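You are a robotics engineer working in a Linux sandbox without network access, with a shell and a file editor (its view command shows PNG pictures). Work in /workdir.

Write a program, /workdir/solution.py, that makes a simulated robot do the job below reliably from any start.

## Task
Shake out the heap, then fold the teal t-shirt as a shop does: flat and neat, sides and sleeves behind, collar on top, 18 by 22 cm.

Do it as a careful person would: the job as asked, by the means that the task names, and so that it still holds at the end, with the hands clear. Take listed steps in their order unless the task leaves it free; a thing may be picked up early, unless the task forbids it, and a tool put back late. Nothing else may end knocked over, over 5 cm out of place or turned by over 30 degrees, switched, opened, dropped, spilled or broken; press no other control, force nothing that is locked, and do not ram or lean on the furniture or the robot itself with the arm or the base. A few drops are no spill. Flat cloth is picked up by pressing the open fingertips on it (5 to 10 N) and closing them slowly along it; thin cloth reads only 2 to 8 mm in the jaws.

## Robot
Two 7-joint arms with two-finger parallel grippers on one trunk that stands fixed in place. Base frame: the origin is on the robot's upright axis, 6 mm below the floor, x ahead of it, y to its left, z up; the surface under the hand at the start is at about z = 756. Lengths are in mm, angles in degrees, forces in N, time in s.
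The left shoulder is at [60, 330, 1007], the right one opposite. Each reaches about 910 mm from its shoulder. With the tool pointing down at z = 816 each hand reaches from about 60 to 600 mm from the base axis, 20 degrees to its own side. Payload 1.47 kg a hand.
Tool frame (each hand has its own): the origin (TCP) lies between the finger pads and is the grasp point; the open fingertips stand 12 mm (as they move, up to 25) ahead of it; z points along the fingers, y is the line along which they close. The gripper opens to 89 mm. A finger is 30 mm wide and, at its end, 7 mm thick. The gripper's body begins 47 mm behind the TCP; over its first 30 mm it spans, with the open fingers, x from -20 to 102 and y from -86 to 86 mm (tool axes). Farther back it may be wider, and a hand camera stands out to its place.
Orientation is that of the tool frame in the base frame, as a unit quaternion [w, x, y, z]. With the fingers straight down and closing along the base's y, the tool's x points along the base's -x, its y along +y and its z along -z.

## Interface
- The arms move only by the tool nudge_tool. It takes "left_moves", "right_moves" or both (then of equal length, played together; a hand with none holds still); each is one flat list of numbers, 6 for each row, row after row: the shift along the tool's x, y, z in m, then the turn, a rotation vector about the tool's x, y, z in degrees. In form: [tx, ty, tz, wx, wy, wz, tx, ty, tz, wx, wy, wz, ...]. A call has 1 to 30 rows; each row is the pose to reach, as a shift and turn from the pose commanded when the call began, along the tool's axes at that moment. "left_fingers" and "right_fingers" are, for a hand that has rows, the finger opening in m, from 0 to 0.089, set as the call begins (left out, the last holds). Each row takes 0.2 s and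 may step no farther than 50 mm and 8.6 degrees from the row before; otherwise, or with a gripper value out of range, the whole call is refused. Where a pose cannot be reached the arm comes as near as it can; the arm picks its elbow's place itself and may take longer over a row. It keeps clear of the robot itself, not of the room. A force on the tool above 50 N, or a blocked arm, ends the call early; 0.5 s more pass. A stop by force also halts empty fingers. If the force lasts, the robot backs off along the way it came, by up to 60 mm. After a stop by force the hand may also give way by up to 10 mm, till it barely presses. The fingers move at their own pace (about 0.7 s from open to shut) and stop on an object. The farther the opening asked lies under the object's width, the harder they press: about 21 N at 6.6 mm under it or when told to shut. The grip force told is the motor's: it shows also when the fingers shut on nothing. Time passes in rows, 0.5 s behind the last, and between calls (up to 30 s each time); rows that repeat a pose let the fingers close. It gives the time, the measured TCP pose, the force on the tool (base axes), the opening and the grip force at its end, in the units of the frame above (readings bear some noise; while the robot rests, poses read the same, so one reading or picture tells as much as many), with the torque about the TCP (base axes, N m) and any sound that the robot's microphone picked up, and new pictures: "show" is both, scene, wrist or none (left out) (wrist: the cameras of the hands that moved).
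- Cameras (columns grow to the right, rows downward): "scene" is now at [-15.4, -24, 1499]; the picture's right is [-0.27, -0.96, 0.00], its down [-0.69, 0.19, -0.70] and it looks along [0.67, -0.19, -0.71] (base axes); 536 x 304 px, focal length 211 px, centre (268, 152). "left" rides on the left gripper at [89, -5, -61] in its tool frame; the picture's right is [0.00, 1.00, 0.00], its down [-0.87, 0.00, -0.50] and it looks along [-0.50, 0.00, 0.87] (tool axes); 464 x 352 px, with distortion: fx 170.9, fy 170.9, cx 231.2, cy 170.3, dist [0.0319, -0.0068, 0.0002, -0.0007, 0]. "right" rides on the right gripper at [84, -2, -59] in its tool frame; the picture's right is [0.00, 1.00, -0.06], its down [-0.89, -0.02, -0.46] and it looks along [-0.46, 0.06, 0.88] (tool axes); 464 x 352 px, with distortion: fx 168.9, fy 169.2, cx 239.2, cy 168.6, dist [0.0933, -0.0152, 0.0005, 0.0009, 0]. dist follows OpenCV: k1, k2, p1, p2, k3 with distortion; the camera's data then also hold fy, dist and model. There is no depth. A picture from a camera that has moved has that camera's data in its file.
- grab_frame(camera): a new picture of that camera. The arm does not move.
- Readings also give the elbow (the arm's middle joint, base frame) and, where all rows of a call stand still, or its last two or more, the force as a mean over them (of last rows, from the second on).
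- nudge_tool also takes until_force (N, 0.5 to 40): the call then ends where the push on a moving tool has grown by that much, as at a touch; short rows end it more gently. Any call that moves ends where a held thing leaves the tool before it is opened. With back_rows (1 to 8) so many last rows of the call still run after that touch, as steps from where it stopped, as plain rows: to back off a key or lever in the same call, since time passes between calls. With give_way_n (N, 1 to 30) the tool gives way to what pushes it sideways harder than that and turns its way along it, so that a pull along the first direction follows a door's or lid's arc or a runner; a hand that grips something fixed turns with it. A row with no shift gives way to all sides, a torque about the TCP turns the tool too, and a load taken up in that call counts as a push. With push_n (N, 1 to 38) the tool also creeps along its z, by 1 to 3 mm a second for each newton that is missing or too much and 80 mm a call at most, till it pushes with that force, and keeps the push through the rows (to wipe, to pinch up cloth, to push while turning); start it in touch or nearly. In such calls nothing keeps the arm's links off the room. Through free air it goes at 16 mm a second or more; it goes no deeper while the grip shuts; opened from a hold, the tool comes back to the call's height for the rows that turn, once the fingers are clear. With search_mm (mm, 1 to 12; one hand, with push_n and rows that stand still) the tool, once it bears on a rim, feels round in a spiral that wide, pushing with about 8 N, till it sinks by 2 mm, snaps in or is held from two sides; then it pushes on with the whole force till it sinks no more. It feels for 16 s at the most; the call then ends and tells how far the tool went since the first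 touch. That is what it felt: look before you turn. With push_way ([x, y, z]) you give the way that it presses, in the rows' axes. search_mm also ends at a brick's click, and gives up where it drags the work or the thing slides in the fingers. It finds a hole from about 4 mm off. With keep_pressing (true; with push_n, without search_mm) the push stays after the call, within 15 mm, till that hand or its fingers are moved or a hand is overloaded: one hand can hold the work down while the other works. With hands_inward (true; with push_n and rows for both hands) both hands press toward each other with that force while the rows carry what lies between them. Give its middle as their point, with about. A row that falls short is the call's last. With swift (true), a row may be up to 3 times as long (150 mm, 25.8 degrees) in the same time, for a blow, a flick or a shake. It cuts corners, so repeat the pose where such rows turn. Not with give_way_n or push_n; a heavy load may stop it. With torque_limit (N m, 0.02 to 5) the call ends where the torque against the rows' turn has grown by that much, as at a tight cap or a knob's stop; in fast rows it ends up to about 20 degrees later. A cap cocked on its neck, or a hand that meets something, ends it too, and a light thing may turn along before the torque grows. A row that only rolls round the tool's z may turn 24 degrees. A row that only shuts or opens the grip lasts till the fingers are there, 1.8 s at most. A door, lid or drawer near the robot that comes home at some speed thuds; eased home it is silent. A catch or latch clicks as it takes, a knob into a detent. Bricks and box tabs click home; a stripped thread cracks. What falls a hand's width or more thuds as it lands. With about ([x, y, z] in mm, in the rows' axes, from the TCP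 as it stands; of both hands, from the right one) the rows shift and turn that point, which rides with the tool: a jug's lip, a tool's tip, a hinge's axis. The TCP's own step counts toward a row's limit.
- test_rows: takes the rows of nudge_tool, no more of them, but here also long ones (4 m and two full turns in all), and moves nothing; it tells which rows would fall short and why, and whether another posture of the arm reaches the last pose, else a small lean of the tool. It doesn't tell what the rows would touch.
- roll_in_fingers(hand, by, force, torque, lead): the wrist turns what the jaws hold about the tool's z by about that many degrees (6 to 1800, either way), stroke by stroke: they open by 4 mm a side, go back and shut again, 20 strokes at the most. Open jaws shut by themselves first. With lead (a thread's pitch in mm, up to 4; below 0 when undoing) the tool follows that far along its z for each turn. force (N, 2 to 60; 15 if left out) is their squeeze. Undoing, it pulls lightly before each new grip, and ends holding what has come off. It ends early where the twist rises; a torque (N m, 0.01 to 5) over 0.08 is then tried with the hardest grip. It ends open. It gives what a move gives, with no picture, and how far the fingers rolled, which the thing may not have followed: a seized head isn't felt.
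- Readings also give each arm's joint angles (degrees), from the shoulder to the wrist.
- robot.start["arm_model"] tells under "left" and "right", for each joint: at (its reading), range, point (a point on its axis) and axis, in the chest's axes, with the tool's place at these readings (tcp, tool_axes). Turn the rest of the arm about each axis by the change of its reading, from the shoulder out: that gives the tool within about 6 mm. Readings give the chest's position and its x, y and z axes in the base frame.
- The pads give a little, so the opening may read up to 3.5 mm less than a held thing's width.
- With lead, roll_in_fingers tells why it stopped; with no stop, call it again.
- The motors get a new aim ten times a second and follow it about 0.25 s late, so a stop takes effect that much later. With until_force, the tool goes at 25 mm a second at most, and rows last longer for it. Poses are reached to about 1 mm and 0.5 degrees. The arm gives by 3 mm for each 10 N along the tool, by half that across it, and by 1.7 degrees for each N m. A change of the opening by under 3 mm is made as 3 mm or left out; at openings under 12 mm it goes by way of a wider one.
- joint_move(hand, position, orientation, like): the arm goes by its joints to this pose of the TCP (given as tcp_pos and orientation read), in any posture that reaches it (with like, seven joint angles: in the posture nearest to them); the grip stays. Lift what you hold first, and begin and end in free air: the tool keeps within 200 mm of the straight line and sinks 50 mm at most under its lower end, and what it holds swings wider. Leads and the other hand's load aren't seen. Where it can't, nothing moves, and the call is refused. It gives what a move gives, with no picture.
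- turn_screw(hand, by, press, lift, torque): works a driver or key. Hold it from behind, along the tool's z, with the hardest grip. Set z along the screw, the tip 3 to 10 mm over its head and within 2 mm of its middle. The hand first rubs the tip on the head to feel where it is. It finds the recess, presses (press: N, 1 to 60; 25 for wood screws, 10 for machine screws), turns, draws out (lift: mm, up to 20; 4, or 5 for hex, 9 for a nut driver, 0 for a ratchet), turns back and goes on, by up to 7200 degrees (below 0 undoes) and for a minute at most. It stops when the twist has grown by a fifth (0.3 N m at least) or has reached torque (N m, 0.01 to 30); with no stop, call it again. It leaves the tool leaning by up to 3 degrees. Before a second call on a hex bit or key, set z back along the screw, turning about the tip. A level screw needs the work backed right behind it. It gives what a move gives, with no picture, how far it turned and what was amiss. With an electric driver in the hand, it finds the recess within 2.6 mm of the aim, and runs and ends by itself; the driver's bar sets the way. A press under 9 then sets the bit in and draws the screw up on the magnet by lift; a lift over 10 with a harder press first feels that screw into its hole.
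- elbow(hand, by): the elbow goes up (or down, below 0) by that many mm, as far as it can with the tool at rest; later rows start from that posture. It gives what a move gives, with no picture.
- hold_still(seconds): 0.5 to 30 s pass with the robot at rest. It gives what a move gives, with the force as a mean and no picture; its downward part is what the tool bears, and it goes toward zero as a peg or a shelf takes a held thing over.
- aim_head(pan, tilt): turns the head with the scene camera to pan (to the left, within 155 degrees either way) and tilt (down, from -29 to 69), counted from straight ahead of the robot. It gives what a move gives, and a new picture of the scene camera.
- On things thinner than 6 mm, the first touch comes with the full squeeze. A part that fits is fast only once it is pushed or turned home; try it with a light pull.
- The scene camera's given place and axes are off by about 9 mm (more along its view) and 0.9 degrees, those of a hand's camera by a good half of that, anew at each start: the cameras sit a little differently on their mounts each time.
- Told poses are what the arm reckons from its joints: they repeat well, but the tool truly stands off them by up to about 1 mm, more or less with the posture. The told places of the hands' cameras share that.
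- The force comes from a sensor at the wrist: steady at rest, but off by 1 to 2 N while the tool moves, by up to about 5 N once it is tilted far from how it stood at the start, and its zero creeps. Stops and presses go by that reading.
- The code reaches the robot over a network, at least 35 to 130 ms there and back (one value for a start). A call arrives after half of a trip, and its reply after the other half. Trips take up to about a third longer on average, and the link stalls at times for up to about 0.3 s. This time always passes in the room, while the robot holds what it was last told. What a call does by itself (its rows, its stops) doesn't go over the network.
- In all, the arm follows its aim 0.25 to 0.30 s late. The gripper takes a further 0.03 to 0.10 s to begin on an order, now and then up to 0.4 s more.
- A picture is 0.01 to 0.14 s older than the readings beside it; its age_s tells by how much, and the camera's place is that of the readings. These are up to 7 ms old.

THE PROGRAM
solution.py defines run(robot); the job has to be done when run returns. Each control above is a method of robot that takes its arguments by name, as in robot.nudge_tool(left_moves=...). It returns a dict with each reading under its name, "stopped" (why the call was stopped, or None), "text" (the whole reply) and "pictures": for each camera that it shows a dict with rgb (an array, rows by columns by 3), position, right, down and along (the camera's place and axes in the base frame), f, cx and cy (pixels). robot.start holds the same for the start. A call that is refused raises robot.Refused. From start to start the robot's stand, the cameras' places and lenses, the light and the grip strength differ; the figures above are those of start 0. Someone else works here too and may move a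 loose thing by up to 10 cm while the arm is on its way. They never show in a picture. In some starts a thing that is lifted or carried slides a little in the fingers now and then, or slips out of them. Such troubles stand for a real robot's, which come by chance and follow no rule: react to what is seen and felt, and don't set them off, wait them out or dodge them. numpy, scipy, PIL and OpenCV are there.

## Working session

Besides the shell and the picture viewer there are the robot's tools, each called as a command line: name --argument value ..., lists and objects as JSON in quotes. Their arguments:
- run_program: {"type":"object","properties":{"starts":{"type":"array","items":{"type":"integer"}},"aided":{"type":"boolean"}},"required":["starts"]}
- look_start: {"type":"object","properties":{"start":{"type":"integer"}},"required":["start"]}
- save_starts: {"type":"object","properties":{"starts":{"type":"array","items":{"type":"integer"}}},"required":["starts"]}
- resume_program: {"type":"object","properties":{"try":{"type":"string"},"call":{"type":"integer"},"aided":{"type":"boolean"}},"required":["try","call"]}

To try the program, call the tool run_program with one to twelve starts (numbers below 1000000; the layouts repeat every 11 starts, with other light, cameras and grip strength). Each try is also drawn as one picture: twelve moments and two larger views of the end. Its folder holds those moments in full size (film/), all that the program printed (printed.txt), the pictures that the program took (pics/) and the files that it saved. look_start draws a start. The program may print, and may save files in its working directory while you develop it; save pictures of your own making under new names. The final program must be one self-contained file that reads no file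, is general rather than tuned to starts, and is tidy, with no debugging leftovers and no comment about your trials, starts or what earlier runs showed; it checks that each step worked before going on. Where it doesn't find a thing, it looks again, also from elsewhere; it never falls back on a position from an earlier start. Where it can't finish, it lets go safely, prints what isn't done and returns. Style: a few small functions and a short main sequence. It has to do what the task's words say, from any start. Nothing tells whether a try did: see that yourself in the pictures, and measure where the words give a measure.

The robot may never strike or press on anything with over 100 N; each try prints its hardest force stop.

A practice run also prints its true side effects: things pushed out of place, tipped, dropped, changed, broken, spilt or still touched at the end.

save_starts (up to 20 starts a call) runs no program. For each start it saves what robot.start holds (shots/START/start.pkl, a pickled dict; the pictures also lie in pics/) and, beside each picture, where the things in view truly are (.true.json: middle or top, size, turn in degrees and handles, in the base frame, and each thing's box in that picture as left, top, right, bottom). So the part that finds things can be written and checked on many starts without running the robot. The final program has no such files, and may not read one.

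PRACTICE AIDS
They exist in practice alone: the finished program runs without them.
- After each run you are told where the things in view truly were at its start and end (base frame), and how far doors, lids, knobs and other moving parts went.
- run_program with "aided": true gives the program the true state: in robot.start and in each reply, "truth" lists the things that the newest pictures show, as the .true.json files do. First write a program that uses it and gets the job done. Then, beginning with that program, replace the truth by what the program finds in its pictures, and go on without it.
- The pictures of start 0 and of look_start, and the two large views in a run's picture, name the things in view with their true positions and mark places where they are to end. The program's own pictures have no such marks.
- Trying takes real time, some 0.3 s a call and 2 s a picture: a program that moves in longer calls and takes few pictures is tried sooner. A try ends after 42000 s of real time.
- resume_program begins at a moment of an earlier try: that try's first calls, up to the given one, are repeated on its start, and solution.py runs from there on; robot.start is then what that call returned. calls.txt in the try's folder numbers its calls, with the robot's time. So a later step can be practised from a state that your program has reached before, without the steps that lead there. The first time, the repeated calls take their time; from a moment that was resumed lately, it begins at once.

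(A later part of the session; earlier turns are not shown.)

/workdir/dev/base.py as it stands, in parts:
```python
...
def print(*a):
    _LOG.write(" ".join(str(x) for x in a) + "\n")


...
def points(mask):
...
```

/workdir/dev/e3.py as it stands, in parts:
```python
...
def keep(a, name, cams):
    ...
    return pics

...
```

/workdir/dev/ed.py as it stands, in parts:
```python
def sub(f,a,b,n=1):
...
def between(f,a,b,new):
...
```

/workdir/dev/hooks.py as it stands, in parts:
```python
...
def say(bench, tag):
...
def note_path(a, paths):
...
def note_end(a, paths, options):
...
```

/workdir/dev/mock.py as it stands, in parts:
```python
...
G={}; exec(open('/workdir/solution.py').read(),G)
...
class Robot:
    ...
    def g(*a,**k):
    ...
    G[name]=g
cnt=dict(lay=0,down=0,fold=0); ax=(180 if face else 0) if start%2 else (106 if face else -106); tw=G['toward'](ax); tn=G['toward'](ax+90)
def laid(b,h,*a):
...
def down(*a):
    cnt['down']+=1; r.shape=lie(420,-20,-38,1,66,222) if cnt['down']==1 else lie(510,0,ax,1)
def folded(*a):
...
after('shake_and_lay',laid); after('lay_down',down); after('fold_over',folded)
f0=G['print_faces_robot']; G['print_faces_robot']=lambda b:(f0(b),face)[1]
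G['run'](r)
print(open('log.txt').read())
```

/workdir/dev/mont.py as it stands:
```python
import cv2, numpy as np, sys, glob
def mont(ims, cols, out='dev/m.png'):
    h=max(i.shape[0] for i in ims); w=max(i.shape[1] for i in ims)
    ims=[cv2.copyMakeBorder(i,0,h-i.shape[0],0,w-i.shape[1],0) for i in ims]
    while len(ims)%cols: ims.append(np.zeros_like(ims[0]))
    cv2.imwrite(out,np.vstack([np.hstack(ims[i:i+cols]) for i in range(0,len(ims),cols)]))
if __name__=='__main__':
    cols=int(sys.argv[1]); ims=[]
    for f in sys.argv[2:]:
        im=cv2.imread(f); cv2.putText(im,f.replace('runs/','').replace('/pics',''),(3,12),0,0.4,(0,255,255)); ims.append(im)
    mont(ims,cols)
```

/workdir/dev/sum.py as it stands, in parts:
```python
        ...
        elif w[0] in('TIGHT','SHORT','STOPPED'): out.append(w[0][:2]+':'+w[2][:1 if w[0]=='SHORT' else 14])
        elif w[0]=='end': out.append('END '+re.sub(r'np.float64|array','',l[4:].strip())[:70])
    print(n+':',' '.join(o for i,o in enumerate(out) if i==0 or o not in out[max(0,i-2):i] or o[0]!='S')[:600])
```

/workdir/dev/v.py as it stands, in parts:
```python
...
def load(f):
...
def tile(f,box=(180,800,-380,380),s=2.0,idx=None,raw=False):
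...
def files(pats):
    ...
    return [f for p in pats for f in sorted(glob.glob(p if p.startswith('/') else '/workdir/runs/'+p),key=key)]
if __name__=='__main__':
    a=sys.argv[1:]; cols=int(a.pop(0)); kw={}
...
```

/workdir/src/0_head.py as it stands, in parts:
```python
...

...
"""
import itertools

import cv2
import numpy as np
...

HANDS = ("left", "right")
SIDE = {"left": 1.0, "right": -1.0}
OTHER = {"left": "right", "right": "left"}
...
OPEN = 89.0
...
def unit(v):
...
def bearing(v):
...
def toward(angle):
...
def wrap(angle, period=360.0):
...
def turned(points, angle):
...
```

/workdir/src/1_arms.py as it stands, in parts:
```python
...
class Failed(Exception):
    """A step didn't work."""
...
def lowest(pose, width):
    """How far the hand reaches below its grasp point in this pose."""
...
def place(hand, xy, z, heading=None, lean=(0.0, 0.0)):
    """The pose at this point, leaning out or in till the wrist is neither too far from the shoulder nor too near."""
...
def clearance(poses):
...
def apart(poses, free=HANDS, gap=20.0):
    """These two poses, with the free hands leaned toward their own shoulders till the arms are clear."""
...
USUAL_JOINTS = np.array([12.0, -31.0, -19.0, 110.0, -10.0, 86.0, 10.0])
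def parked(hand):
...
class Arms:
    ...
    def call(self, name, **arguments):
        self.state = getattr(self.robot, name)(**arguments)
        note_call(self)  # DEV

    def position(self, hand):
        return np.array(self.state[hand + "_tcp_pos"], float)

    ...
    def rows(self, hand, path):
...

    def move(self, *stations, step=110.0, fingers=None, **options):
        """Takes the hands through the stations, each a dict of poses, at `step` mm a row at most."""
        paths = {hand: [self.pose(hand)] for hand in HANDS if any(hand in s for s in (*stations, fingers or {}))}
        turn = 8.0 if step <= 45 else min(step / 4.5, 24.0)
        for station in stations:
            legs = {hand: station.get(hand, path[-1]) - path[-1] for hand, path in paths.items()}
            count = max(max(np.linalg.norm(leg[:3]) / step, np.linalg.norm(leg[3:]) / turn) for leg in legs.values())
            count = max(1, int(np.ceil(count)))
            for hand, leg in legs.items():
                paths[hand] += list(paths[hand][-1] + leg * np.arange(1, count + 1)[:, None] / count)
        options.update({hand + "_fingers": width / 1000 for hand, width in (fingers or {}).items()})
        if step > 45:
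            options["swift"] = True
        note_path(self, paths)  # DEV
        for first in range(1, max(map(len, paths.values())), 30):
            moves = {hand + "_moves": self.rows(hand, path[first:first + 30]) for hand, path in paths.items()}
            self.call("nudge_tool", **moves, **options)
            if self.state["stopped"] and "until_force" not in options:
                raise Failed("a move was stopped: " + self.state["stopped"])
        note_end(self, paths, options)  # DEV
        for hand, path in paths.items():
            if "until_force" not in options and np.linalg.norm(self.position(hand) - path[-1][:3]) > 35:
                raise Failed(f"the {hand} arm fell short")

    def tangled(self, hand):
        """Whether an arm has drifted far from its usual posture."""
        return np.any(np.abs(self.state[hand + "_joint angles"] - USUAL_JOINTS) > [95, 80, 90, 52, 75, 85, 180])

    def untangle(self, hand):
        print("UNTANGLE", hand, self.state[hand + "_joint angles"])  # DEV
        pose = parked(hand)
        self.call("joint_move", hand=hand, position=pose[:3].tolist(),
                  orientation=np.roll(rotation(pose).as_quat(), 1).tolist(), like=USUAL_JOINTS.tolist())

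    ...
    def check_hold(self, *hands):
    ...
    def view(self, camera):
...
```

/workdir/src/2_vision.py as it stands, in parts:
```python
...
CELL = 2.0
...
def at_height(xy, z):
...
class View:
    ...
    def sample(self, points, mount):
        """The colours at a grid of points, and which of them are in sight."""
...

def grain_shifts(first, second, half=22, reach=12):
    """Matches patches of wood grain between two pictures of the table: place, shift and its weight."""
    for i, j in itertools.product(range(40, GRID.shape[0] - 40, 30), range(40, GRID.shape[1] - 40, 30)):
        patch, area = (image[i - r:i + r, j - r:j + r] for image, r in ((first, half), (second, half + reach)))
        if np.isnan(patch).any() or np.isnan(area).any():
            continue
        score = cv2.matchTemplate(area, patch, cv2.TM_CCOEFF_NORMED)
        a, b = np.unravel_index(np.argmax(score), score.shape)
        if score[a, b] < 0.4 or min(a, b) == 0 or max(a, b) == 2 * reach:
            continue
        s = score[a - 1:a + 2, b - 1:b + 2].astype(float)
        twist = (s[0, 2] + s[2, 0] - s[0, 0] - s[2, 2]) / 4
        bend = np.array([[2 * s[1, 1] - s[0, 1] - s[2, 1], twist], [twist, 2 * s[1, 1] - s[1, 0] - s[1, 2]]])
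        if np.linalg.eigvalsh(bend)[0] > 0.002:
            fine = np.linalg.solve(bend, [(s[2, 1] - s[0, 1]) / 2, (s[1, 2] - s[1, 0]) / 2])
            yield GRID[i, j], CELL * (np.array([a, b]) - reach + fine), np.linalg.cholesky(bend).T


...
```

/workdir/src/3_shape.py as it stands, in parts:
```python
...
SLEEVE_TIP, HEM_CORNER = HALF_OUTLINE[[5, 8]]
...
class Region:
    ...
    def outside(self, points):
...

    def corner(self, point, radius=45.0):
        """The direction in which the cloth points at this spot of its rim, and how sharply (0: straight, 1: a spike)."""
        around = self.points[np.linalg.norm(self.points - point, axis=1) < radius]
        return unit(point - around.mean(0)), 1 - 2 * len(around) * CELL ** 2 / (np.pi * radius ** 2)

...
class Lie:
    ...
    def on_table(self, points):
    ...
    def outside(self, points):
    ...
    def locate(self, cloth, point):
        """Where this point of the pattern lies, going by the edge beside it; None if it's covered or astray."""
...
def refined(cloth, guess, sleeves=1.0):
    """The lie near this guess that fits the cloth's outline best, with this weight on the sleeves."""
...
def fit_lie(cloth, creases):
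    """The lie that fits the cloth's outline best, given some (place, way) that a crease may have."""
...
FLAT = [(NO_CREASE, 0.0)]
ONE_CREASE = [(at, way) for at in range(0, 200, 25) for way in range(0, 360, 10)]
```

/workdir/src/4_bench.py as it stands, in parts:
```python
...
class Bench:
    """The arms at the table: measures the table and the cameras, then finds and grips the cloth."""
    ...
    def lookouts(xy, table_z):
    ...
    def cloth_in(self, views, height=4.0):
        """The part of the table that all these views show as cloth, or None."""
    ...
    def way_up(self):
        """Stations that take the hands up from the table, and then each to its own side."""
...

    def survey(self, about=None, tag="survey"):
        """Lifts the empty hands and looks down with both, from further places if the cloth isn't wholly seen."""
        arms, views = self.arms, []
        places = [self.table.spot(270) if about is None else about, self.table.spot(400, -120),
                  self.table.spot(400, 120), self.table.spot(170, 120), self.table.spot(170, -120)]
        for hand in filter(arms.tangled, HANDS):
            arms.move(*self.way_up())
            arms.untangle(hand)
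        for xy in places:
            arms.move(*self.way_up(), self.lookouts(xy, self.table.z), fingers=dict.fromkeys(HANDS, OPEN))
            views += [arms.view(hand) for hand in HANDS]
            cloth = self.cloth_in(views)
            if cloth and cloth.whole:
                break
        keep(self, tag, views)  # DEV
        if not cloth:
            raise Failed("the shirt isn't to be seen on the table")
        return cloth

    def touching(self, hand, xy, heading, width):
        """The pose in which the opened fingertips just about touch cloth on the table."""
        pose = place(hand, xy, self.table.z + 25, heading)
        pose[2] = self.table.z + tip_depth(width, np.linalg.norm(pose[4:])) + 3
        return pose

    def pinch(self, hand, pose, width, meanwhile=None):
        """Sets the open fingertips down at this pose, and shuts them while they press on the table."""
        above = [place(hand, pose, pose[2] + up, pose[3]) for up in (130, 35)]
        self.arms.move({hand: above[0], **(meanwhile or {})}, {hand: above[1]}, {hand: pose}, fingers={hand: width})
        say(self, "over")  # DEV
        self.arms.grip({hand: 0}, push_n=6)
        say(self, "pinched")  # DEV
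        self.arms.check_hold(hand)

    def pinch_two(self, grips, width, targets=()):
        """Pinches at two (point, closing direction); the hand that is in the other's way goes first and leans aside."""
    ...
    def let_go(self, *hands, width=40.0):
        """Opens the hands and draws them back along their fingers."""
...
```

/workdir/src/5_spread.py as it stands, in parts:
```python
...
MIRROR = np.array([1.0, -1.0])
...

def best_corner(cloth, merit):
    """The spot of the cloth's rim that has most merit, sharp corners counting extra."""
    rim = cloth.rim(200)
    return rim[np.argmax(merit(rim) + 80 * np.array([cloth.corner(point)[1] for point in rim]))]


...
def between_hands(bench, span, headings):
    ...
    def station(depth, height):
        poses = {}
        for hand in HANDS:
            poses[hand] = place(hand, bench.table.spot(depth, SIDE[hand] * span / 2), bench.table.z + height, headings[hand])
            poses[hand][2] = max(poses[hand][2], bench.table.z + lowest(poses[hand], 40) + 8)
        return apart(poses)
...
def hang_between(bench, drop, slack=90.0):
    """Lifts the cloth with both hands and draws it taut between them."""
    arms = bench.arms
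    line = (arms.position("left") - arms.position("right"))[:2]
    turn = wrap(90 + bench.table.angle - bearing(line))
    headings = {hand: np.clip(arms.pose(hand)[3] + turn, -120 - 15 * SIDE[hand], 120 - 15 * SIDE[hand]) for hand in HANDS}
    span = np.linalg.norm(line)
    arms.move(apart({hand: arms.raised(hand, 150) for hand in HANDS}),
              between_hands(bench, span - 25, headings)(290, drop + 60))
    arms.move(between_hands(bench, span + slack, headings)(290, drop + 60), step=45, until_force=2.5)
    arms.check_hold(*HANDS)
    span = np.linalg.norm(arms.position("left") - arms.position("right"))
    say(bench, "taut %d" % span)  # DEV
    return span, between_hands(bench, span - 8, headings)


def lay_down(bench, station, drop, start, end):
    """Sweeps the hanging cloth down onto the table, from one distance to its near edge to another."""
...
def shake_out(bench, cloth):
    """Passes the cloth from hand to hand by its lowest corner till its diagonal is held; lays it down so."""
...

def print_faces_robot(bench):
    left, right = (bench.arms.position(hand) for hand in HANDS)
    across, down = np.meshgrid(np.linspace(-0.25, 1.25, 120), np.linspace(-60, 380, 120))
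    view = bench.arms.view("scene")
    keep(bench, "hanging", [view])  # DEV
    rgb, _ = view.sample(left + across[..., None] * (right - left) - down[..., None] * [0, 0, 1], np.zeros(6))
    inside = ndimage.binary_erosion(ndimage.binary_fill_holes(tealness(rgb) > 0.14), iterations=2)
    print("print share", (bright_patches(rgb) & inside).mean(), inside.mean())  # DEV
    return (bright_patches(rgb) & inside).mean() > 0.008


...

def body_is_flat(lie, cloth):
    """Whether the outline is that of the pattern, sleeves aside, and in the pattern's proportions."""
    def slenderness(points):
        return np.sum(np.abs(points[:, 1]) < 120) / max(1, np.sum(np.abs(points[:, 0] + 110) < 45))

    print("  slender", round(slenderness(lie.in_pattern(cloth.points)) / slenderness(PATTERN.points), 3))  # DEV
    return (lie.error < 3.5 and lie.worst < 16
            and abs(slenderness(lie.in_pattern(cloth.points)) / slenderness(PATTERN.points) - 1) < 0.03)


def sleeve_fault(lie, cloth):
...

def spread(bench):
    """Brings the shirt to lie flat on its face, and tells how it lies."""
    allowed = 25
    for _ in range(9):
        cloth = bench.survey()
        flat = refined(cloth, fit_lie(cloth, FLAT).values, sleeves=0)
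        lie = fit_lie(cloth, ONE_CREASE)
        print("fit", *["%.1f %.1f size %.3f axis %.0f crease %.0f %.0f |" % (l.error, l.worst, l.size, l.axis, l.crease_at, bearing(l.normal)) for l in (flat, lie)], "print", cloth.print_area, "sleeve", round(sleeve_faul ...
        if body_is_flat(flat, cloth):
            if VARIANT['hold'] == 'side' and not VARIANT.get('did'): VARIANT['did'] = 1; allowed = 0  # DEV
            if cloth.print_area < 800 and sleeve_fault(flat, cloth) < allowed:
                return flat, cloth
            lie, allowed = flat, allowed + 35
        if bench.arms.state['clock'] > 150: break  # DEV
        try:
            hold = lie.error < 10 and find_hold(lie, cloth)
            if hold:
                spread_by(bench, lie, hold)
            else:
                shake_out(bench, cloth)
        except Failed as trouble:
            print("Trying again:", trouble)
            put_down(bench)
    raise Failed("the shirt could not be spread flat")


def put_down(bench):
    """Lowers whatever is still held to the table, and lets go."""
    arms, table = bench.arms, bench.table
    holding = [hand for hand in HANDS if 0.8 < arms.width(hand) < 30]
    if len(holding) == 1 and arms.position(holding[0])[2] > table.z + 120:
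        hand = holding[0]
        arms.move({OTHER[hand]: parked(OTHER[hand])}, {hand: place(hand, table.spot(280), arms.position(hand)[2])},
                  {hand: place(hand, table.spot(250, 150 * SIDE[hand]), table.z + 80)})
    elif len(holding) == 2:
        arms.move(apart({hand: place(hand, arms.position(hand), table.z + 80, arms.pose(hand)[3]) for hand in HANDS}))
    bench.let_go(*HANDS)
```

View /workdir/dev/m.png

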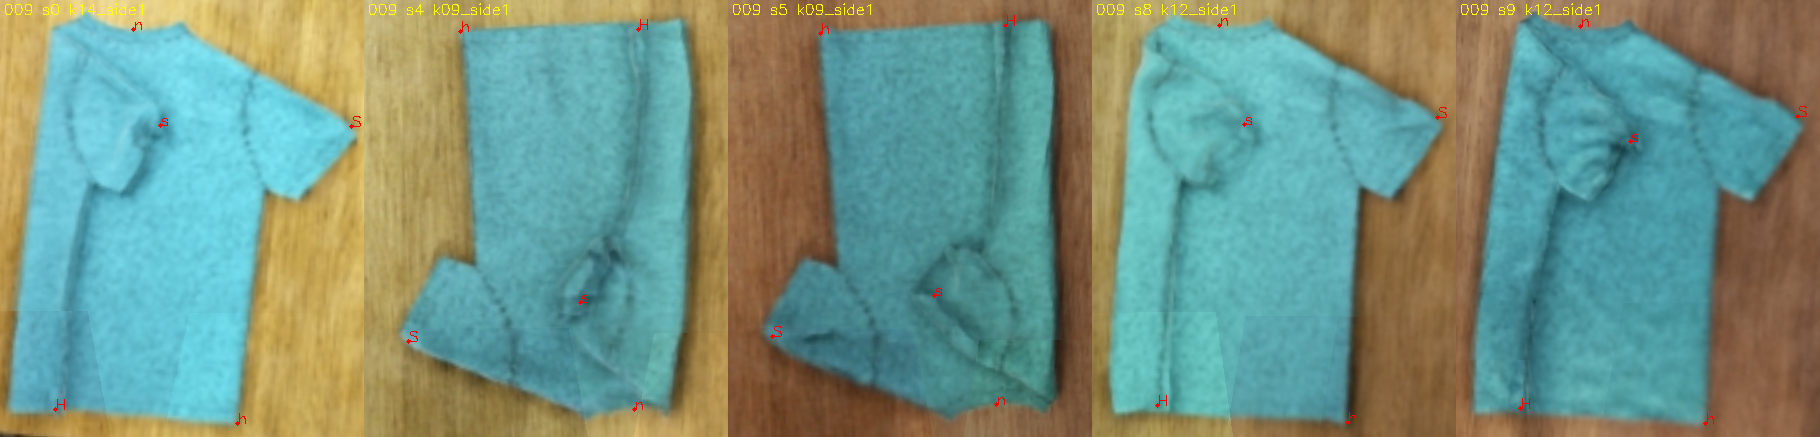

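```bash
cd /workdir && cat > dev/h.py <<'EOF'
"""usage: h.py COLS globs -> stereo height maps (0..60 mm) beside the picture"""
import sys; sys.path.insert(0,'/workdir/dev')
from v import *
def heights(b,box,s):
    X,Y=np.meshgrid(np.arange(box[1],box[0],-s),np.arange(box[3],box[2],-s),indexing='ij'); hs=np.arange(0,72,2.0); S=[]
    for h in hs:
        P=at_height(np.stack([X,Y],-1),b.table.z+h); g=[]
        for v in b.views:
            rgb,seen=v.sample(P,b.mounts[v.hand]); l=np.log(rgb.mean(-1)+10); d=cv2.GaussianBlur(l,(0,0),0.7)-cv2.GaussianBlur(l,(0,0),3)
            g.append(seen*d/np.sqrt(cv2.GaussianBlur(d*d,(0,0),4)+1e-6))
        S.append(cv2.GaussianBlur(sum(p*q for p,q in itertools.combinations(g,2)),(0,0),6))
    return hs[np.argmax(S,0)],np.stack([X,Y],-1)
if __name__=='__main__':
    T=[]
    for f in files(sys.argv[2:]):
        b=load(f); r=b.cloth_in(b.views); c=(r.points.min(0)+r.points.max(0))/2; box=(c[0]-150,c[0]+150-1e-3,c[1]-130,c[1]+130-1e-3)
        H,XY=heights(b,box,1.25); H[r.outside(XY)>0]=0
        im=cv2.applyColorMap(np.clip(H*255/60,0,255).astype(np.uint8),cv2.COLORMAP_JET)
        if b.truth: cv2.putText(im,'top %d'%(b.truth['top_z']-b.table.z),(3,14),0,0.5,(255,255,255))
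        T+=[tile(f,box=box,s=1.25),im]
    mont(T,int(sys.argv[1]),'/workdir/dev/m.png')
EOF
python3 dev/h.py 6 '009_start[059]/k*half.pkl'
```

```text
(no output)
```

View /workdir/dev/m.png

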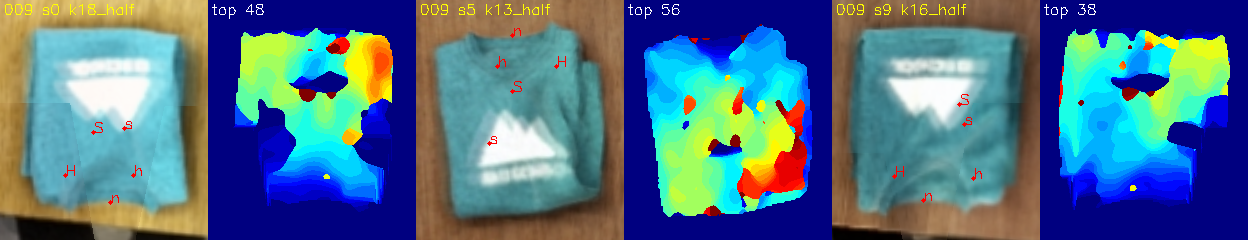

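```bash
cd /workdir && mkdir -p dev/old && cp -r src dev/old/src_009 && cat > /tmp/ed2.py <<'EOF'
from ed import *
sub('src/0_head.py','import itertools\n','import itertools\nfrom contextlib import suppress\n')
# ---- arms
between('src/1_arms.py','    def move(self','    def tangled','''    def paths(self, stations, hands, step):
        """Each hand's poses, row by row, from where it is through the stations."""
        paths = {hand: [self.pose(hand)] for hand in hands}
        turn = 8.0 if step <= 45 else min(step / 4.5, 24.0)
        for station in stations:
            legs = {hand: station.get(hand, path[-1]) - path[-1] for hand, path in paths.items()}
            count = max(max(np.linalg.norm(leg[:3]) / step, np.linalg.norm(leg[3:]) / turn) for leg in legs.values())
            count = max(1, int(np.ceil(count)))
            for hand, leg in legs.items():
                paths[hand] += list(paths[hand][-1] + leg * np.arange(1, count + 1)[:, None] / count)
        return paths

    def check_clear(self, paths):
        now = {hand: self.pose(hand) for hand in HANDS}
        gaps = [clearance({**now, **dict(zip(paths, poses))}) for poses in zip(*paths.values())]
        if min(gaps) < min(5, gaps[0] - 3):
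            raise Failed("the arms would come too near each other")

    def move(self, *stations, step=110.0, fingers=None, **options):
        """Takes the hands through the stations, each a dict of poses, at `step` mm a row at most."""
        fingers = fingers or {}
        paths = self.paths(stations, [hand for hand in HANDS if any(hand in s for s in (*stations, fingers))], step)
        note_path(self, paths)  # DEV
        self.check_clear(paths)
        options.update({hand + "_fingers": width / 1000 for hand, width in fingers.items()})
        if step > 45:
            options["swift"] = True
        for first in range(1, max(map(len, paths.values())), 30):
            moves = {hand + "_moves": self.rows(hand, path[first:first + 30]) for hand, path in paths.items()}
            self.call("nudge_tool", **moves, **options)
            if self.state["stopped"] and "until_force" in options:
                return
            if self.state["stopped"]:
                raise Failed("a move was stopped: " + self.state["stopped"])
        note_end(self, paths, options)  # DEV
        for hand, path in paths.items():
            if np.linalg.norm(self.position(hand) - path[-1][:3]) > 35:
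                raise Failed(f"the {hand} arm fell short")

''')
between('src/1_arms.py','    def tangled','    def untangle','''    def tangled(self, hand):
        """Whether a raised arm has drifted far from its usual posture."""
        return np.any(np.abs(self.state[hand + "_joint angles"] - USUAL_JOINTS) > [60, 80, 70, 60, 60, 90, 120])

''')
sub('src/1_arms.py','''        self.state = getattr(self.robot, name)(**arguments)
''','''        try:
            self.state = getattr(self.robot, name)(**arguments)
        except self.robot.Refused as refusal:
            raise Failed(f"{name} was refused: {refusal}") from None
''')
# ---- table
sub('src/2_vision.py','''

def grain_shifts''','''
    def ahead(self, depth, aside=0.0):
        """The point this far in from the near edge, and this far to the left of the robot's own middle."""
        return np.array([self.near / toward(self.angle)[0] + depth, aside])


def grain_shifts''')
sub('src/3_shape.py','''    def corner(self''','''    def reach(self, start, way, lane=30.0):
        """How far the cloth goes on from this point in this direction, as a mean over a lane."""
        along, across = turned(self.points - start, -bearing(way)).T
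        share = np.clip(along / CELL + 0.5, 0, 1) * np.clip((lane / 2 - np.abs(across)) / CELL + 0.5, 0, 1)
        return share.sum() * CELL ** 2 / lane

    def corner(self''')
# ---- bench
between('src/4_bench.py','    def survey','    def touching','''    def look_down(self, xy):
        """Lifts the empty hands to either side of this point, and gives their views."""
        arms = self.arms
        with suppress(Failed):
            arms.move(*self.way_up(), self.lookouts(xy, self.table.z), fingers=dict.fromkeys(HANDS, OPEN))
        views = [arms.view(hand) for hand in HANDS]
        for hand in filter(arms.tangled, HANDS):
            arms.untangle(hand)
        return views

    def survey(self, about=None, tag="survey"):
        """Finds the cloth from above, looking from further places till it is wholly seen."""
        views, table = [], self.table
        for xy in (table.ahead(270) if about is None else about, table.spot(400, -120), table.spot(400, 120),
                   table.spot(170, 120), table.spot(170, -120)):
            views += self.look_down(xy)
            cloth = self.cloth_in(views)
            if cloth and cloth.whole:
                break
        keep(self, tag, views)  # DEV
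        if not cloth:
            raise Failed("the shirt isn't to be seen on the table")
        return cloth

''')
sub('src/4_bench.py','''self.arms.move({hand: above[0], **(meanwhile or {})}, {hand: above[1]}''','''self.arms.move(*first, {hand: above[0]}, {hand: above[1]}''')
sub('src/4_bench.py','def pinch(self, hand, pose, width, meanwhile=None):','def pinch(self, hand, pose, width, *first):')
# ---- spread
sub('src/5_spread.py','bench.table.spot(depth, SIDE[hand] * span / 2)','bench.table.ahead(depth, SIDE[hand] * span / 2)')
sub('src/5_spread.py','wrap(90 + bench.table.angle - bearing(line))','wrap(90 - bearing(line))')
between('src/5_spread.py','def print_faces_robot','def body_is_flat','''def free_shoulders(lie, cloth):
    """The points of the pattern at which both shoulders can be gripped, with their spots; None if one is covered."""
    found = []
    for mirror in (1, MIRROR):
        spots = ((point, lie.locate(cloth, point)) for point in SHOULDER_GRIPS * mirror)
        found.append(next(((point, spot) for point, spot in spots if spot is not None), None))
    return found if all(found) else None


def spread_by_shoulders(bench, lie, shoulders):
    """Lifts the shirt by its shoulders, shakes it, and draws it out on the table collar first."""
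    points, spots = map(np.array, zip(*shoulders))
    ways = [unit(lie.on_table(point + [0.85, 0.53 * np.sign(point[1])]) - lie.on_table(point)) for point in points]
    bench.pinch_two(list(zip(spots, ways)), 40)
    drop = points[:, 0].mean() - HEM_CORNER[0]
    _, station = hang_between(bench, drop, slack=30)
    low, high = station(290, drop + 30), station(290, drop + 130)
    bench.arms.move(high, high, low, high, high, low, high, high, step=140)
    if ways[0][0] + ways[1][0] < 0:
        lay_down(bench, station, drop, 540, 490 - drop)
    else:
        lay_down(bench, station, drop, 20, 65 + drop)
    bench.let_go(*HANDS)


''')
sub('src/5_spread.py','''

def best_corner''','''SHOULDER_GRIPS = np.array([[130, 174], [141, 157], [153, 138], [171, 100]], float)


def best_corner''')
between('src/5_spread.py','def spread(bench)','def put_down','''def spread(bench):
    """Brings the shirt to lie flat on its face, and tells how it lies."""
    tries_by_shoulders = 0
    for _ in range(10):
        cloth = bench.survey()
        flat = refined(cloth, fit_lie(cloth, FLAT).values, sleeves=0)
        face_down = cloth.print_area < 800
        lie = flat if body_is_flat(flat, cloth) else fit_lie(cloth, ONE_CREASE)
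        print("fit", *["%.1f %.1f size %.3f axis %.0f crease %.0f %.0f |" % (l.error, l.worst, l.size, l.axis, l.crease_at, bearing(l.normal)) for l in (flat, lie)], "print", cloth.print_area, "sleeve", round(sleeve_fault(flat, cloth)))  # DEV
        if lie is flat and face_down and sleeve_fault(flat, cloth) < (20, 20, 35)[tries_by_shoulders]:
            return flat, cloth
        if bench.arms.state['clock'] > VARIANT["limit"]: break  # DEV
        shoulders = face_down and tries_by_shoulders < 2 and lie.error < 10 and free_shoulders(lie, cloth)
        if shoulders:
            spread_by_shoulders(bench, lie, shoulders)
            tries_by_shoulders += 1
        else:
            shake_out(bench, cloth)
            tries_by_shoulders = 0
    raise Failed("the shirt could not be spread flat")


''')
between('src/5_spread.py','def put_down',None,'''def put_down(bench):
    """Lowers whatever is still held to the table, and lets go."""
    arms, table = bench.arms, bench.table
    holding = [hand for hand in HANDS if 0.8 < arms.width(hand) < 30]
    with suppress(Failed):
        if len(holding) == 1 and arms.position(holding[0])[2] > table.z + 120:
            hand = holding[0]
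            arms.move({OTHER[hand]: parked(OTHER[hand])}, {hand: place(hand, table.spot(280), arms.position(hand)[2])},
                      {hand: place(hand, table.spot(250, 150 * SIDE[hand]), table.z + 80)})
        elif len(holding) == 2:
            arms.move(apart({hand: place(hand, arms.position(hand), table.z + 80, arms.pose(hand)[3]) for hand in HANDS}))
    with suppress(Failed):
        bench.let_go(*HANDS)
''')
EOF
PYTHONPATH=dev python3 /tmp/ed2.py
cat > src/6_fold.py <<'EOF'


# ---------------------------------------------------------------- folding

WIDTH, LENGTH = 180.0, 220.0
STATIONS = np.array([-190.0, -100.0, 0.0, 90.0, 155.0])


def fold_over(bench, grips, targets, rest_height, arc, roll):
    """Pinches two points, carries them in an arc to their targets and lets go."""
    arms, z = bench.arms, bench.table.z
    which = bench.pinch_two(grips, 36, targets)
    start = {hand: arms.pose(hand) for hand in HANDS}
    stations = []
    for part in (0.06, 0.2, 0.38, 0.58, 0.78, 0.93, 1.0):
        poses = {}
        for hand in HANDS:
            way = targets[which[hand]] - start[hand][:2]
            poses[hand] = place(hand, start[hand][:2] + part * way, z + 60, start[hand][3], -roll * part * unit(way))
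            rise = part * rest_height + 2 * arc * part * (1 - part) * np.linalg.norm(way)
            poses[hand][2] = z + lowest(poses[hand], 35) + 3 + rise
        stations.append(apart(poses))
    arms.move(*stations, step=90)
    say(bench, "folded")  # DEV
    keep(bench, "placed", [arms.view("scene")])  # DEV
    arms.check_hold(*HANDS)
    bench.let_go(*HANDS, width=35)


def edge(lie, cloth, side):
    """How far one edge lies from the shirt's middle line, at each of the stations along it."""
    return np.array([cloth.reach(lie.middle + at * toward(lie.axis), side * toward(lie.axis + 90)) for at in STATIONS])


def fold_side(bench, lie, cloth, side, creases):
    """Folds one side and its sleeve onto the back, with the crease this far from the middle at hem and sleeve."""
    along, out = toward(lie.axis), side * toward(lie.axis + 90)
    corners = ((HEM_CORNER, (-1, 1), (18, -10), VARIANT["hem_takes"]), (SLEEVE_TIP, (0.2, 1), (-3, -14), VARIANT["sleeve_takes"]))
    grips, targets = [], []
    for (corner, sticks_out, inset, unrolls), crease in zip(corners, creases):
        expected = lie.middle + lie.size * corner @ [along, out]
        tip = cloth.tip(expected, unit(np.dot(sticks_out, [along, out])))
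        grips.append((tip + np.dot(inset, [along, out]), out))
        spot = grips[-1][0] + VARIANT["blend"] * (expected - tip)
        targets.append(spot + (2 * (crease - (spot - lie.middle) @ out) + unrolls) * out)
        print("  tip off %.0f %.0f aim %.0f" % ((tip - expected) @ along, (tip - expected) @ out, crease))  # DEV
    fold_over(bench, grips, targets, 14, VARIANT["side_arc"], VARIANT["roll"])


def fold_sides(bench, lie, cloth):
    """Folds both sides onto the back; gives the strip that results."""
    fold_side(bench, lie, cloth, 1, (WIDTH / 2, WIDTH / 2))
    cloth = bench.survey(lie.middle, "side1")
    lie = refined(cloth, [*lie.middle, lie.axis, lie.size, WIDTH / 2, 90], sleeves=0)
    first = edge(lie, cloth, 1)
    print("EDGE1 %.1f" % lie.error, first.round())  # DEV
    if lie.error > 5 or np.abs(first - WIDTH / 2).max() > VARIANT["lax"] + 18:
        raise Failed("the first side isn't folded straight")
    second = np.clip(WIDTH - first, WIDTH / 2 - 10, WIDTH / 2 + 10)
    fold_side(bench, lie, cloth, -1, (second[:2].mean(), second[2:].mean()))
    cloth = bench.survey(lie.middle, "side2")
    widths = edge(lie, cloth, 1) + edge(lie, cloth, -1)
    print("EDGE2", edge(lie, cloth, -1).round(), "W", widths.round())  # DEV
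    if np.abs(widths - WIDTH).max() > VARIANT["lax"] + 20:
        raise Failed("the second side isn't folded straight")
    return lie, cloth


def fold_in_half(bench, lie, cloth):
    """Turns the collar's end of the strip over onto the hem's end."""
    left, right = edge(lie, cloth, 1), edge(lie, cloth, -1)
    slope, offset = np.polyfit(STATIONS, (left - right) / 2, 1)
    middle = lie.middle + offset * toward(lie.axis + 90)
    along = toward(lie.axis + np.degrees(slope))
    hem = middle - cloth.reach(middle, -along, 140) * along
    grips, targets = [], []
    for side in (1, -1):
        aside = side * max((left[-1] + right[-1]) / 2 - 20, 64) * turned(along, 90)
        top = cloth.reach(middle + aside, along)
        grips.append((middle + aside + (top - VARIANT["top_inset"]) * along, along))
        below_collar = cloth.reach(middle, along, 120) - top + VARIANT["top_inset"]
        targets.append(hem + aside + (below_collar + VARIANT["half_takes"]) * along)
    print("half", hem.round(), np.round([g[0] for g in grips]).tolist(), np.round(targets).tolist())  # DEV
    fold_over(bench, grips, targets, VARIANT["half_rest"], VARIANT["half_arc"], 0)
    return hem + LENGTH / 2 * along, along


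def measure(cloth, along):
    """The length and width of the smallest rectangle round the cloth, and the share of it that the cloth fills."""
    _, sides, angle = cv2.minAreaRect(cloth.points.astype(np.float32))
    length, width = sides if abs(wrap(angle - bearing(along), 180)) < 45 else sides[::-1]
    return length, width, len(cloth.points) * CELL ** 2 / (length * width)


def pat(bench, middle, along):  # DEV
    arms, z = bench.arms, bench.table.z  # DEV
    for at in (80, 45):  # DEV
        spots = sorted([middle + at * along + side * 68 * turned(along, 90) for side in (1, -1)], key=lambda p: -p[1])  # DEV
        pose = lambda up: {h: place(h, xy, z + up, 90 * SIDE[h]) for h, xy in zip(HANDS, spots)}  # DEV
        arms.move(pose(130), pose(90), fingers=dict.fromkeys(HANDS, 20))  # DEV
        arms.move(pose(50), pose(36), pose(36), pose(36), step=30)  # DEV
        say(bench, "pat")  # DEV
        arms.move(pose(110))  # DEV


def attempt(bench):
    middle, along = fold_in_half(bench, *fold_sides(bench, *spread(bench)))
    cloth = bench.survey(middle, "half")
    length, width, fill = measure(cloth, along)
    print("END %.0f x %.0f fill %.2f print %.0f" % (length, width, fill, cloth.print_area))  # DEV
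    pat(bench, cloth.points.mean(0), along)  # DEV
    print("END %.0f x %.0f fill %.2f" % measure(bench.survey(middle, "pathalf"), along))  # DEV


def run(robot):
    bench = Bench(robot)
    choose_variant(bench)  # DEV
    for _ in range(5):
        try:
            return attempt(bench)
        except Failed as trouble:
            print("Trying again:", trouble)
            put_down(bench)
        if bench.arms.state['clock'] > VARIANT["limit"]: break  # DEV
EOF
cat > dev/variant.py <<'EOF'

VARIANT = {}
def choose_variant(bench):
    x = bench.arms.robot.start["left_tcp_pos"][0]
    starts = [362.2,432.0,397.6,416.5,369.3,409.7,399.1,347.7,375.7,438.8,411.8,446.4]
    n = int(np.argmin(np.abs(np.array(starts) - x)))
    VARIANT.update(limit=150, lax=25, hem_takes=22, sleeve_takes=36, half_takes=12)
    VARIANT.update(blend=n % 2, roll=[0, 18][n // 2 % 2], side_arc=[0.55, 0.7, 0.85][n // 4])
    VARIANT.update(half_arc=[0.5, 0.65, 0.8][n % 3], top_inset=[12, 20][n // 3 % 2], half_rest=[25, 12][n // 6])
    print("VARIANT", n, VARIANT)
EOF
python3 - <<'EOF'
import sys; sys.path.insert(0,'/workdir/dev')
from ed import *
sub('dev/mock.py',"f0=G['print_faces_robot']; G['print_faces_robot']=lambda b:(f0(b),face)[1]\n","")
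sub('dev/mock.py',"ax=(180 if face else 0) if start%2 else (106 if face else -106)","ax=180 if face else 0")
sub('dev/mock.py',"r.shape=lie(420,-20,-38,1,66,222) if","r.shape=(lie(560,-20,218,1,66,138) if face else lie(420,-20,-38,1,66,222)) if")
sub('dev/sum.py',"        elif w[0]=='end'","        elif w[0] in('END','UNTANGLE'): out.append(l.strip() if w[0]=='END' else 'U')\n        elif w[0]=='end'")
EOF
dev/build.sh; for f in 0 1; do python3 dev/mock.py 1 $f 2>&1 | cut -c1-150 | grep -v -E '^(over|pinched|  locate|KEEP|laid|  slen|pat|VAR|cal)' | tail -24; done
```

```text
taut 336  t 59.3 r 3 | l [518, 168, 1164, -58, 0, 0] w 4 F [0.0, 0.0, 0.0] | r [518, -168, 1164, 58, 0, 0] w 4 F [0.0, 0.0, 0.0]
down      t 64.3 r 3 | l [641, 164, 788, -58, 0, 0] w 4 F [0.0, 0.0, 0.0] | r [641, -164, 788, 58, 0, 0] w 4 F [0.0, 0.0, 0.0]
UNTANGLE right [87.0, -47.8, -45.6, 119.1, -32.1, 97.2, 50.83445139398967]
fit 0.5 2.6 size 0.990 axis -0 crease 1000 0 | 0.5 2.6 size 0.990 axis -0 crease 1000 0 | print 0.0 sleeve 0
  tip off 1 -1 aim 90
  tip off -3 -2 aim 90
plan 180 left (1, 0) [598. 230. 783.  -0.   0.   0.]
folded    t 79.1 r 3 | l [601, -17, 797, 0, 0, 0] w 4 F [0.0, 0.0, 0.0] | r [312, 57, 797, 0, 3, 4] w 4 F [0.0, 0.0, 0.0]
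UNTANGLE right [87.0, -47.8, -45.6, 119.1, -32.1, 97.2, 50.20802509499978]
EDGE1 0.7 [90. 89. 88. 88. 88.]
  tip off 2 1 aim 90
  tip off -2 -0 aim 92
plan 181 left (0, 1) [ 314. -146.  783.    0.    0.    0.]
folded    t 94.1 r 3 | l [312, -56, 797, 0, 3, -4] w 4 F [0.0, 0.0, 0.0] | r [601, 13, 797, 0, 0, 0] w 4 F [0.0, 0.0, 0.0]
UNTANGLE right [87.0, -47.8, -45.6, 119.1, -32.1, 97.2, 50.28234528578702]
EDGE2 [91. 89. 89. 90. 89.] W [180. 177. 178. 178. 178.]
half [296.  -1.] [[707.0, 69.0], [707.0, -68.0]] [[320.0, 68.0], [320.0, -70.0]]
plan 217 left (0, 1) [707.  69. 783.  90.   5.  -2.]
folded    t 109.3 r 4 | l [320, 68, 808, 90, 0, 0] w 4 F [0.0, 0.0, 0.0] | r [320, -70, 808, -90, 0, 0] w 4 F [0.0, 0.0, 0.0]
UNTANGLE right [87.0, -47.8, -45.6, 119.1, -32.1, 97.2, 56.62902461641838]
END 218 x 180 fill 0.98 print 5092
UNTANGLE right [87.0, -47.8, -45.6, 119.1, -32.1, 97.2, 56.62873577841964]
END 218 x 180 fill 0.98

taut 338  t 59.1 r 3 | l [518, 169, 1164, -122, 0, 0] w 4 F [0.0, 0.0, 0.0] | r [518, -169, 1164, -58, 0, 0] w 4 F [0.0, 0.0, 0.0]
down      t 63.9 r 3 | l [370, 165, 788, -122, 0, 0] w 4 F [0.0, 0.0, 0.0] | r [370, -165, 788, -58, 0, 0] w 4 F [0.0, 0.0, 0.0]
UNTANGLE right [87.0, -47.8, -45.6, 119.1, -32.1, 97.2, 50.83215718776401]
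fit 0.6 1.5 size 0.989 axis 180 crease 1000 0 | 0.6 1.5 size 0.989 axis 180 crease 1000 0 | print 0.0 sleeve 0
  tip off -0 -3 aim 90
  tip off -3 -1 aim 90
plan 234 left (1, 0) [ 421. -231.  783.    0.   16.  -25.]
folded    t 79.7 r 3 | l [419, 16, 797, 0, 0, 0] w 4 F [0.0, 0.0, 0.0] | r [708, -57, 797, 0, 0, 0] w 4 F [0.0, 0.0, 0.0]
UNTANGLE right [87.0, -47.8, -45.6, 119.1, -32.1, 97.2, 50.2484787349845]
EDGE1 0.6 [88. 88. 88. 88. 90.]
  tip off 1 2 aim 92
  tip off -1 1 aim 91
plan 233 right (0, 1) [419. 233. 783.   0.  16.  25.]
folded    t 95.3 r 3 | l [708, 59, 797, 0, 0, 0] w 4 F [0.0, 0.0, 0.0] | r [419, -15, 797, 0, 0, 0] w 4 F [0.0, 0.0, 0.0]
UNTANGLE right [87.0, -47.8, -45.6, 119.1, -32.1, 97.2, 50.15543791928599]
EDGE2 [90. 90. 89. 90. 90.] W [178. 178. 177. 178. 180.]
half [723.   0.] [[313.0, -71.0], [313.0, 70.0]] [[700.0, -70.0], [699.0, 70.0]]
plan 180 left (1, 0) [313.  70. 783.  90.   0.   0.]
folded    t 110.3 r 4 | l [699, 70, 808, 90, 0, 0] w 4 F [0.0, 0.0, 0.0] | r [700, -70, 808, -90, 0, 0] w 4 F [0.0, 0.0, 0.0]
UNTANGLE right [87.0, -47.8, -45.6, 119.1, -32.1, 97.2, 46.00780144311247]
END 218 x 180 fill 0.99 print 5060
UNTANGLE right [87.0, -47.8, -45.6, 119.1, -32.1, 97.2, 46.00772855754428]
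END 218 x 180 fill 0.99
```

run_program --starts '[0,1,2,3,4,5,6,7,8,9,10,11]' --aided true

```text
start 0: the program ran to its end; ended at 154 s after 105 calls; force stops 0; side effects: none; picture: runs/010_start0/film.png
truly, at the start (base frame, mm): teal t-shirt middle [614.0, -243.0, 793.0], its own corners (two of the hem, then the upper outer ends) [[540.0, -202.0, 757.0], [579.0, -228.0, 758.0], [669.0, -261.0, 757.0], [576.0, -170.0, 757.0]], the middle of its top edge [630.0, -207.0, 757.0], 17% lying open
truly, at the end (base frame, mm): teal t-shirt middle [431.0, 7.0, 766.0], its own corners (two of the hem, then the upper outer ends) [[340.0, -18.0, 772.0], [324.0, 59.0, 768.0], [424.0, -17.0, 765.0], [414.0, 43.0, 761.0]], the middle of its top edge [330.0, 4.0, 763.0], 28% lying open

start 1: the program ran to its end; ended at 156 s after 91 calls; force stops 0; side effects: none; picture: runs/010_start1/film.png
truly, at the start (base frame, mm): teal t-shirt middle [576.0, -271.0, 787.0], its own corners (two of the hem, then the upper outer ends) [[495.0, -270.0, 755.0], [567.0, -265.0, 755.0], [610.0, -376.0, 755.0], [528.0, -190.0, 755.0]], the middle of its top edge [659.0, -303.0, 757.0], 20% lying open
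truly, at the end (base frame, mm): teal t-shirt middle [420.0, 20.0, 760.0], its own corners (two of the hem, then the upper outer ends) [[508.0, -22.0, 770.0], [308.0, -238.0, 766.0], [610.0, -97.0, 762.0], [341.0, 278.0, 774.0]], the middle of its top edge [524.0, 149.0, 756.0], 62% lying open

start 2: the program ran to its end; ended at 170 s after 104 calls; force stops 0; side effects: none; picture: runs/010_start2/film.png
truly, at the start (base frame, mm): teal t-shirt middle [616.0, -117.0, 785.0], its own corners (two of the hem, then the upper outer ends) [[536.0, -133.0, 753.0], [606.0, -112.0, 753.0], [673.0, -211.0, 753.0], [550.0, -49.0, 753.0]], the middle of its top edge [703.0, -129.0, 755.0], 20% lying open
truly, at the end (base frame, mm): teal t-shirt middle [590.0, -11.0, 765.0], its own corners (two of the hem, then the upper outer ends) [[703.0, 6.0, 769.0], [684.0, -56.0, 764.0], [610.0, -2.0, 762.0], [524.0, 0.0, 757.0]], the middle of its top edge [659.0, -11.0, 773.0], 27% lying open

start 3: the program ran to its end; ended at 156 s after 90 calls; force stops 0; side effects: none; picture: runs/010_start3/film.png
truly, at the start (base frame, mm): teal t-shirt middle [616.0, -201.0, 790.0], its own corners (two of the hem, then the upper outer ends) [[535.0, -198.0, 758.0], [607.0, -194.0, 758.0], [650.0, -306.0, 758.0], [568.0, -119.0, 758.0]], the middle of its top edge [698.0, -233.0, 760.0], 20% lying open
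truly, at the end (base frame, mm): teal t-shirt middle [666.0, 4.0, 769.0], its own corners (two of the hem, then the upper outer ends) [[769.0, 29.0, 772.0], [763.0, -35.0, 770.0], [670.0, 50.0, 779.0], [679.0, -55.0, 766.0]], the middle of its top edge [739.0, 9.0, 796.0], 26% lying open

start 4: the program ran to its end; ended at 154 s after 87 calls; force stops 0; side effects: none; picture: runs/010_start4/film.png
truly, at the start (base frame, mm): teal t-shirt middle [600.0, -184.0, 792.0], its own corners (two of the hem, then the upper outer ends) [[519.0, -192.0, 760.0], [590.0, -179.0, 760.0], [646.0, -284.0, 760.0], [542.0, -109.0, 760.0]], the middle of its top edge [685.0, -206.0, 762.0], 20% lying open
truly, at the end (base frame, mm): teal t-shirt middle [500.0, -25.0, 763.0], its own corners (two of the hem, then the upper outer ends) [[709.0, 155.0, 764.0], [731.0, -142.0, 761.0], [436.0, -268.0, 766.0], [364.0, 198.0, 770.0]], the middle of its top edge [305.0, -60.0, 761.0], 95% lying open; black light hub middle [984.0, 9.0, 793.0], turned 90.0 degrees; red model lodge middle [983.0, 171.0, 831.0], turned 90.0 degrees; brown project board middle [1090.0, 9.0, 778.0], turned 90.0 degrees

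start 5: the program ran to its end; ended at 149 s after 90 calls; force stops 0; side effects: none; picture: runs/010_start5/film.png
truly, at the start (base frame, mm): teal t-shirt middle [609.0, -190.0, 780.0], its own corners (two of the hem, then the upper outer ends) [[690.0, -179.0, 748.0], [619.0, -195.0, 748.0], [559.0, -92.0, 748.0], [670.0, -263.0, 748.0]], the middle of its top edge [523.0, -172.0, 750.0], 20% lying open
truly, at the end (base frame, mm): teal t-shirt middle [611.0, -3.0, 759.0], its own corners (two of the hem, then the upper outer ends) [[707.0, 19.0, 758.0], [709.0, -36.0, 759.0], [612.0, 41.0, 766.0], [643.0, -20.0, 752.0]], the middle of its top edge [678.0, -12.0, 769.0], 26% lying open

start 6: the program ran to its end; ended at 161 s after 91 calls; force stops 0; side effects: none; picture: runs/010_start6/film.png
truly, at the start (base frame, mm): teal t-shirt middle [602.0, -182.0, 780.0], its own corners (two of the hem, then the upper outer ends) [[682.0, -170.0, 748.0], [612.0, -187.0, 748.0], [551.0, -84.0, 748.0], [663.0, -254.0, 748.0]], the middle of its top edge [516.0, -164.0, 750.0], 20% lying open
truly, at the end (base frame, mm): teal t-shirt middle [611.0, -14.0, 759.0], its own corners (two of the hem, then the upper outer ends) [[729.0, 25.0, 759.0], [722.0, -32.0, 761.0], [607.0, 17.0, 770.0], [558.0, -30.0, 764.0]], the middle of its top edge [672.0, -12.0, 767.0], 27% lying open

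start 7: the program ran to its end; ended at 186 s after 108 calls; force stops 0; side effects: none; picture: runs/010_start7/film.png
truly, at the start (base frame, mm): teal t-shirt middle [602.0, -129.0, 782.0], its own corners (two of the hem, then the upper outer ends) [[523.0, -144.0, 751.0], [592.0, -125.0, 751.0], [658.0, -225.0, 750.0], [539.0, -60.0, 750.0]], the middle of its top edge [690.0, -143.0, 752.0], 20% lying open
truly, at the end (base frame, mm): teal t-shirt middle [399.0, 33.0, 754.0], its own corners (two of the hem, then the upper outer ends) [[309.0, 298.0, 776.0], [487.0, 56.0, 755.0], [280.0, -214.0, 759.0], [598.0, 145.0, 759.0]], the middle of its top edge [511.0, -100.0, 751.0], 68% lying open

start 8: the program ran to its end; ended at 237 s after 139 calls; force stops 0; side effects: none; picture: runs/010_start8/film.png
truly, at the start (base frame, mm): teal t-shirt middle [572.0, -233.0, 788.0], its own corners (two of the hem, then the upper outer ends) [[653.0, -230.0, 756.0], [581.0, -239.0, 756.0], [532.0, -130.0, 756.0], [624.0, -311.0, 756.0]], the middle of its top edge [488.0, -205.0, 758.0], 20% lying open
truly, at the end (base frame, mm): teal t-shirt middle [599.0, -14.0, 768.0], its own corners (two of the hem, then the upper outer ends) [[713.0, 15.0, 767.0], [701.0, -51.0, 768.0], [586.0, 8.0, 780.0], [573.0, -20.0, 760.0]], the middle of its top edge [701.0, -1.0, 777.0], 27% lying open

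start 9: the program ran to its end; ended at 152 s after 91 calls; force stops 0; side effects: none; picture: runs/010_start9/film.png
truly, at the start (base frame, mm): teal t-shirt middle [561.0, -248.0, 780.0], its own corners (two of the hem, then the upper outer ends) [[642.0, -248.0, 748.0], [570.0, -255.0, 748.0], [524.0, -144.0, 748.0], [611.0, -328.0, 748.0]], the middle of its top edge [478.0, -218.0, 750.0], 20% lying open
truly, at the end (base frame, mm): teal t-shirt middle [583.0, -6.0, 758.0], its own corners (two of the hem, then the upper outer ends) [[692.0, 31.0, 756.0], [700.0, -34.0, 760.0], [569.0, 31.0, 757.0], [571.0, -39.0, 751.0]], the middle of its top edge [641.0, -13.0, 769.0], 29% lying open

start 10: the program ran to its end; ended at 163 s after 101 calls; force stops 0; side effects: none; picture: runs/010_start10/film.png
truly, at the start (base frame, mm): teal t-shirt middle [593.0, -212.0, 785.0], its own corners (two of the hem, then the upper outer ends) [[512.0, -217.0, 753.0], [584.0, -206.0, 753.0], [636.0, -314.0, 753.0], [538.0, -135.0, 753.0]], the middle of its top edge [678.0, -237.0, 755.0], 20% lying open
truly, at the end (base frame, mm): teal t-shirt middle [590.0, -2.0, 763.0], its own corners (two of the hem, then the upper outer ends) [[703.0, 28.0, 763.0], [686.0, -60.0, 770.0], [573.0, 17.0, 761.0], [590.0, -13.0, 757.0]], the middle of its top edge [640.0, -19.0, 782.0], 29% lying open

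start 11: the program ran to its end; ended at 162 s after 103 calls; force stops 0; side effects: none; picture: runs/010_start11/film.png
truly, at the start (base frame, mm): teal t-shirt middle [615.0, -243.0, 793.0], its own corners (two of the hem, then the upper outer ends) [[541.0, -202.0, 757.0], [579.0, -228.0, 758.0], [669.0, -261.0, 757.0], [576.0, -170.0, 757.0]], the middle of its top edge [630.0, -207.0, 757.0], 17% lying open
truly, at the end (base frame, mm): teal t-shirt middle [447.0, 4.0, 768.0], its own corners (two of the hem, then the upper outer ends) [[359.0, -34.0, 765.0], [354.0, 37.0, 766.0], [434.0, -28.0, 769.0], [425.0, -12.0, 760.0]], the middle of its top edge [400.0, -5.0, 789.0], 27% lying open
```

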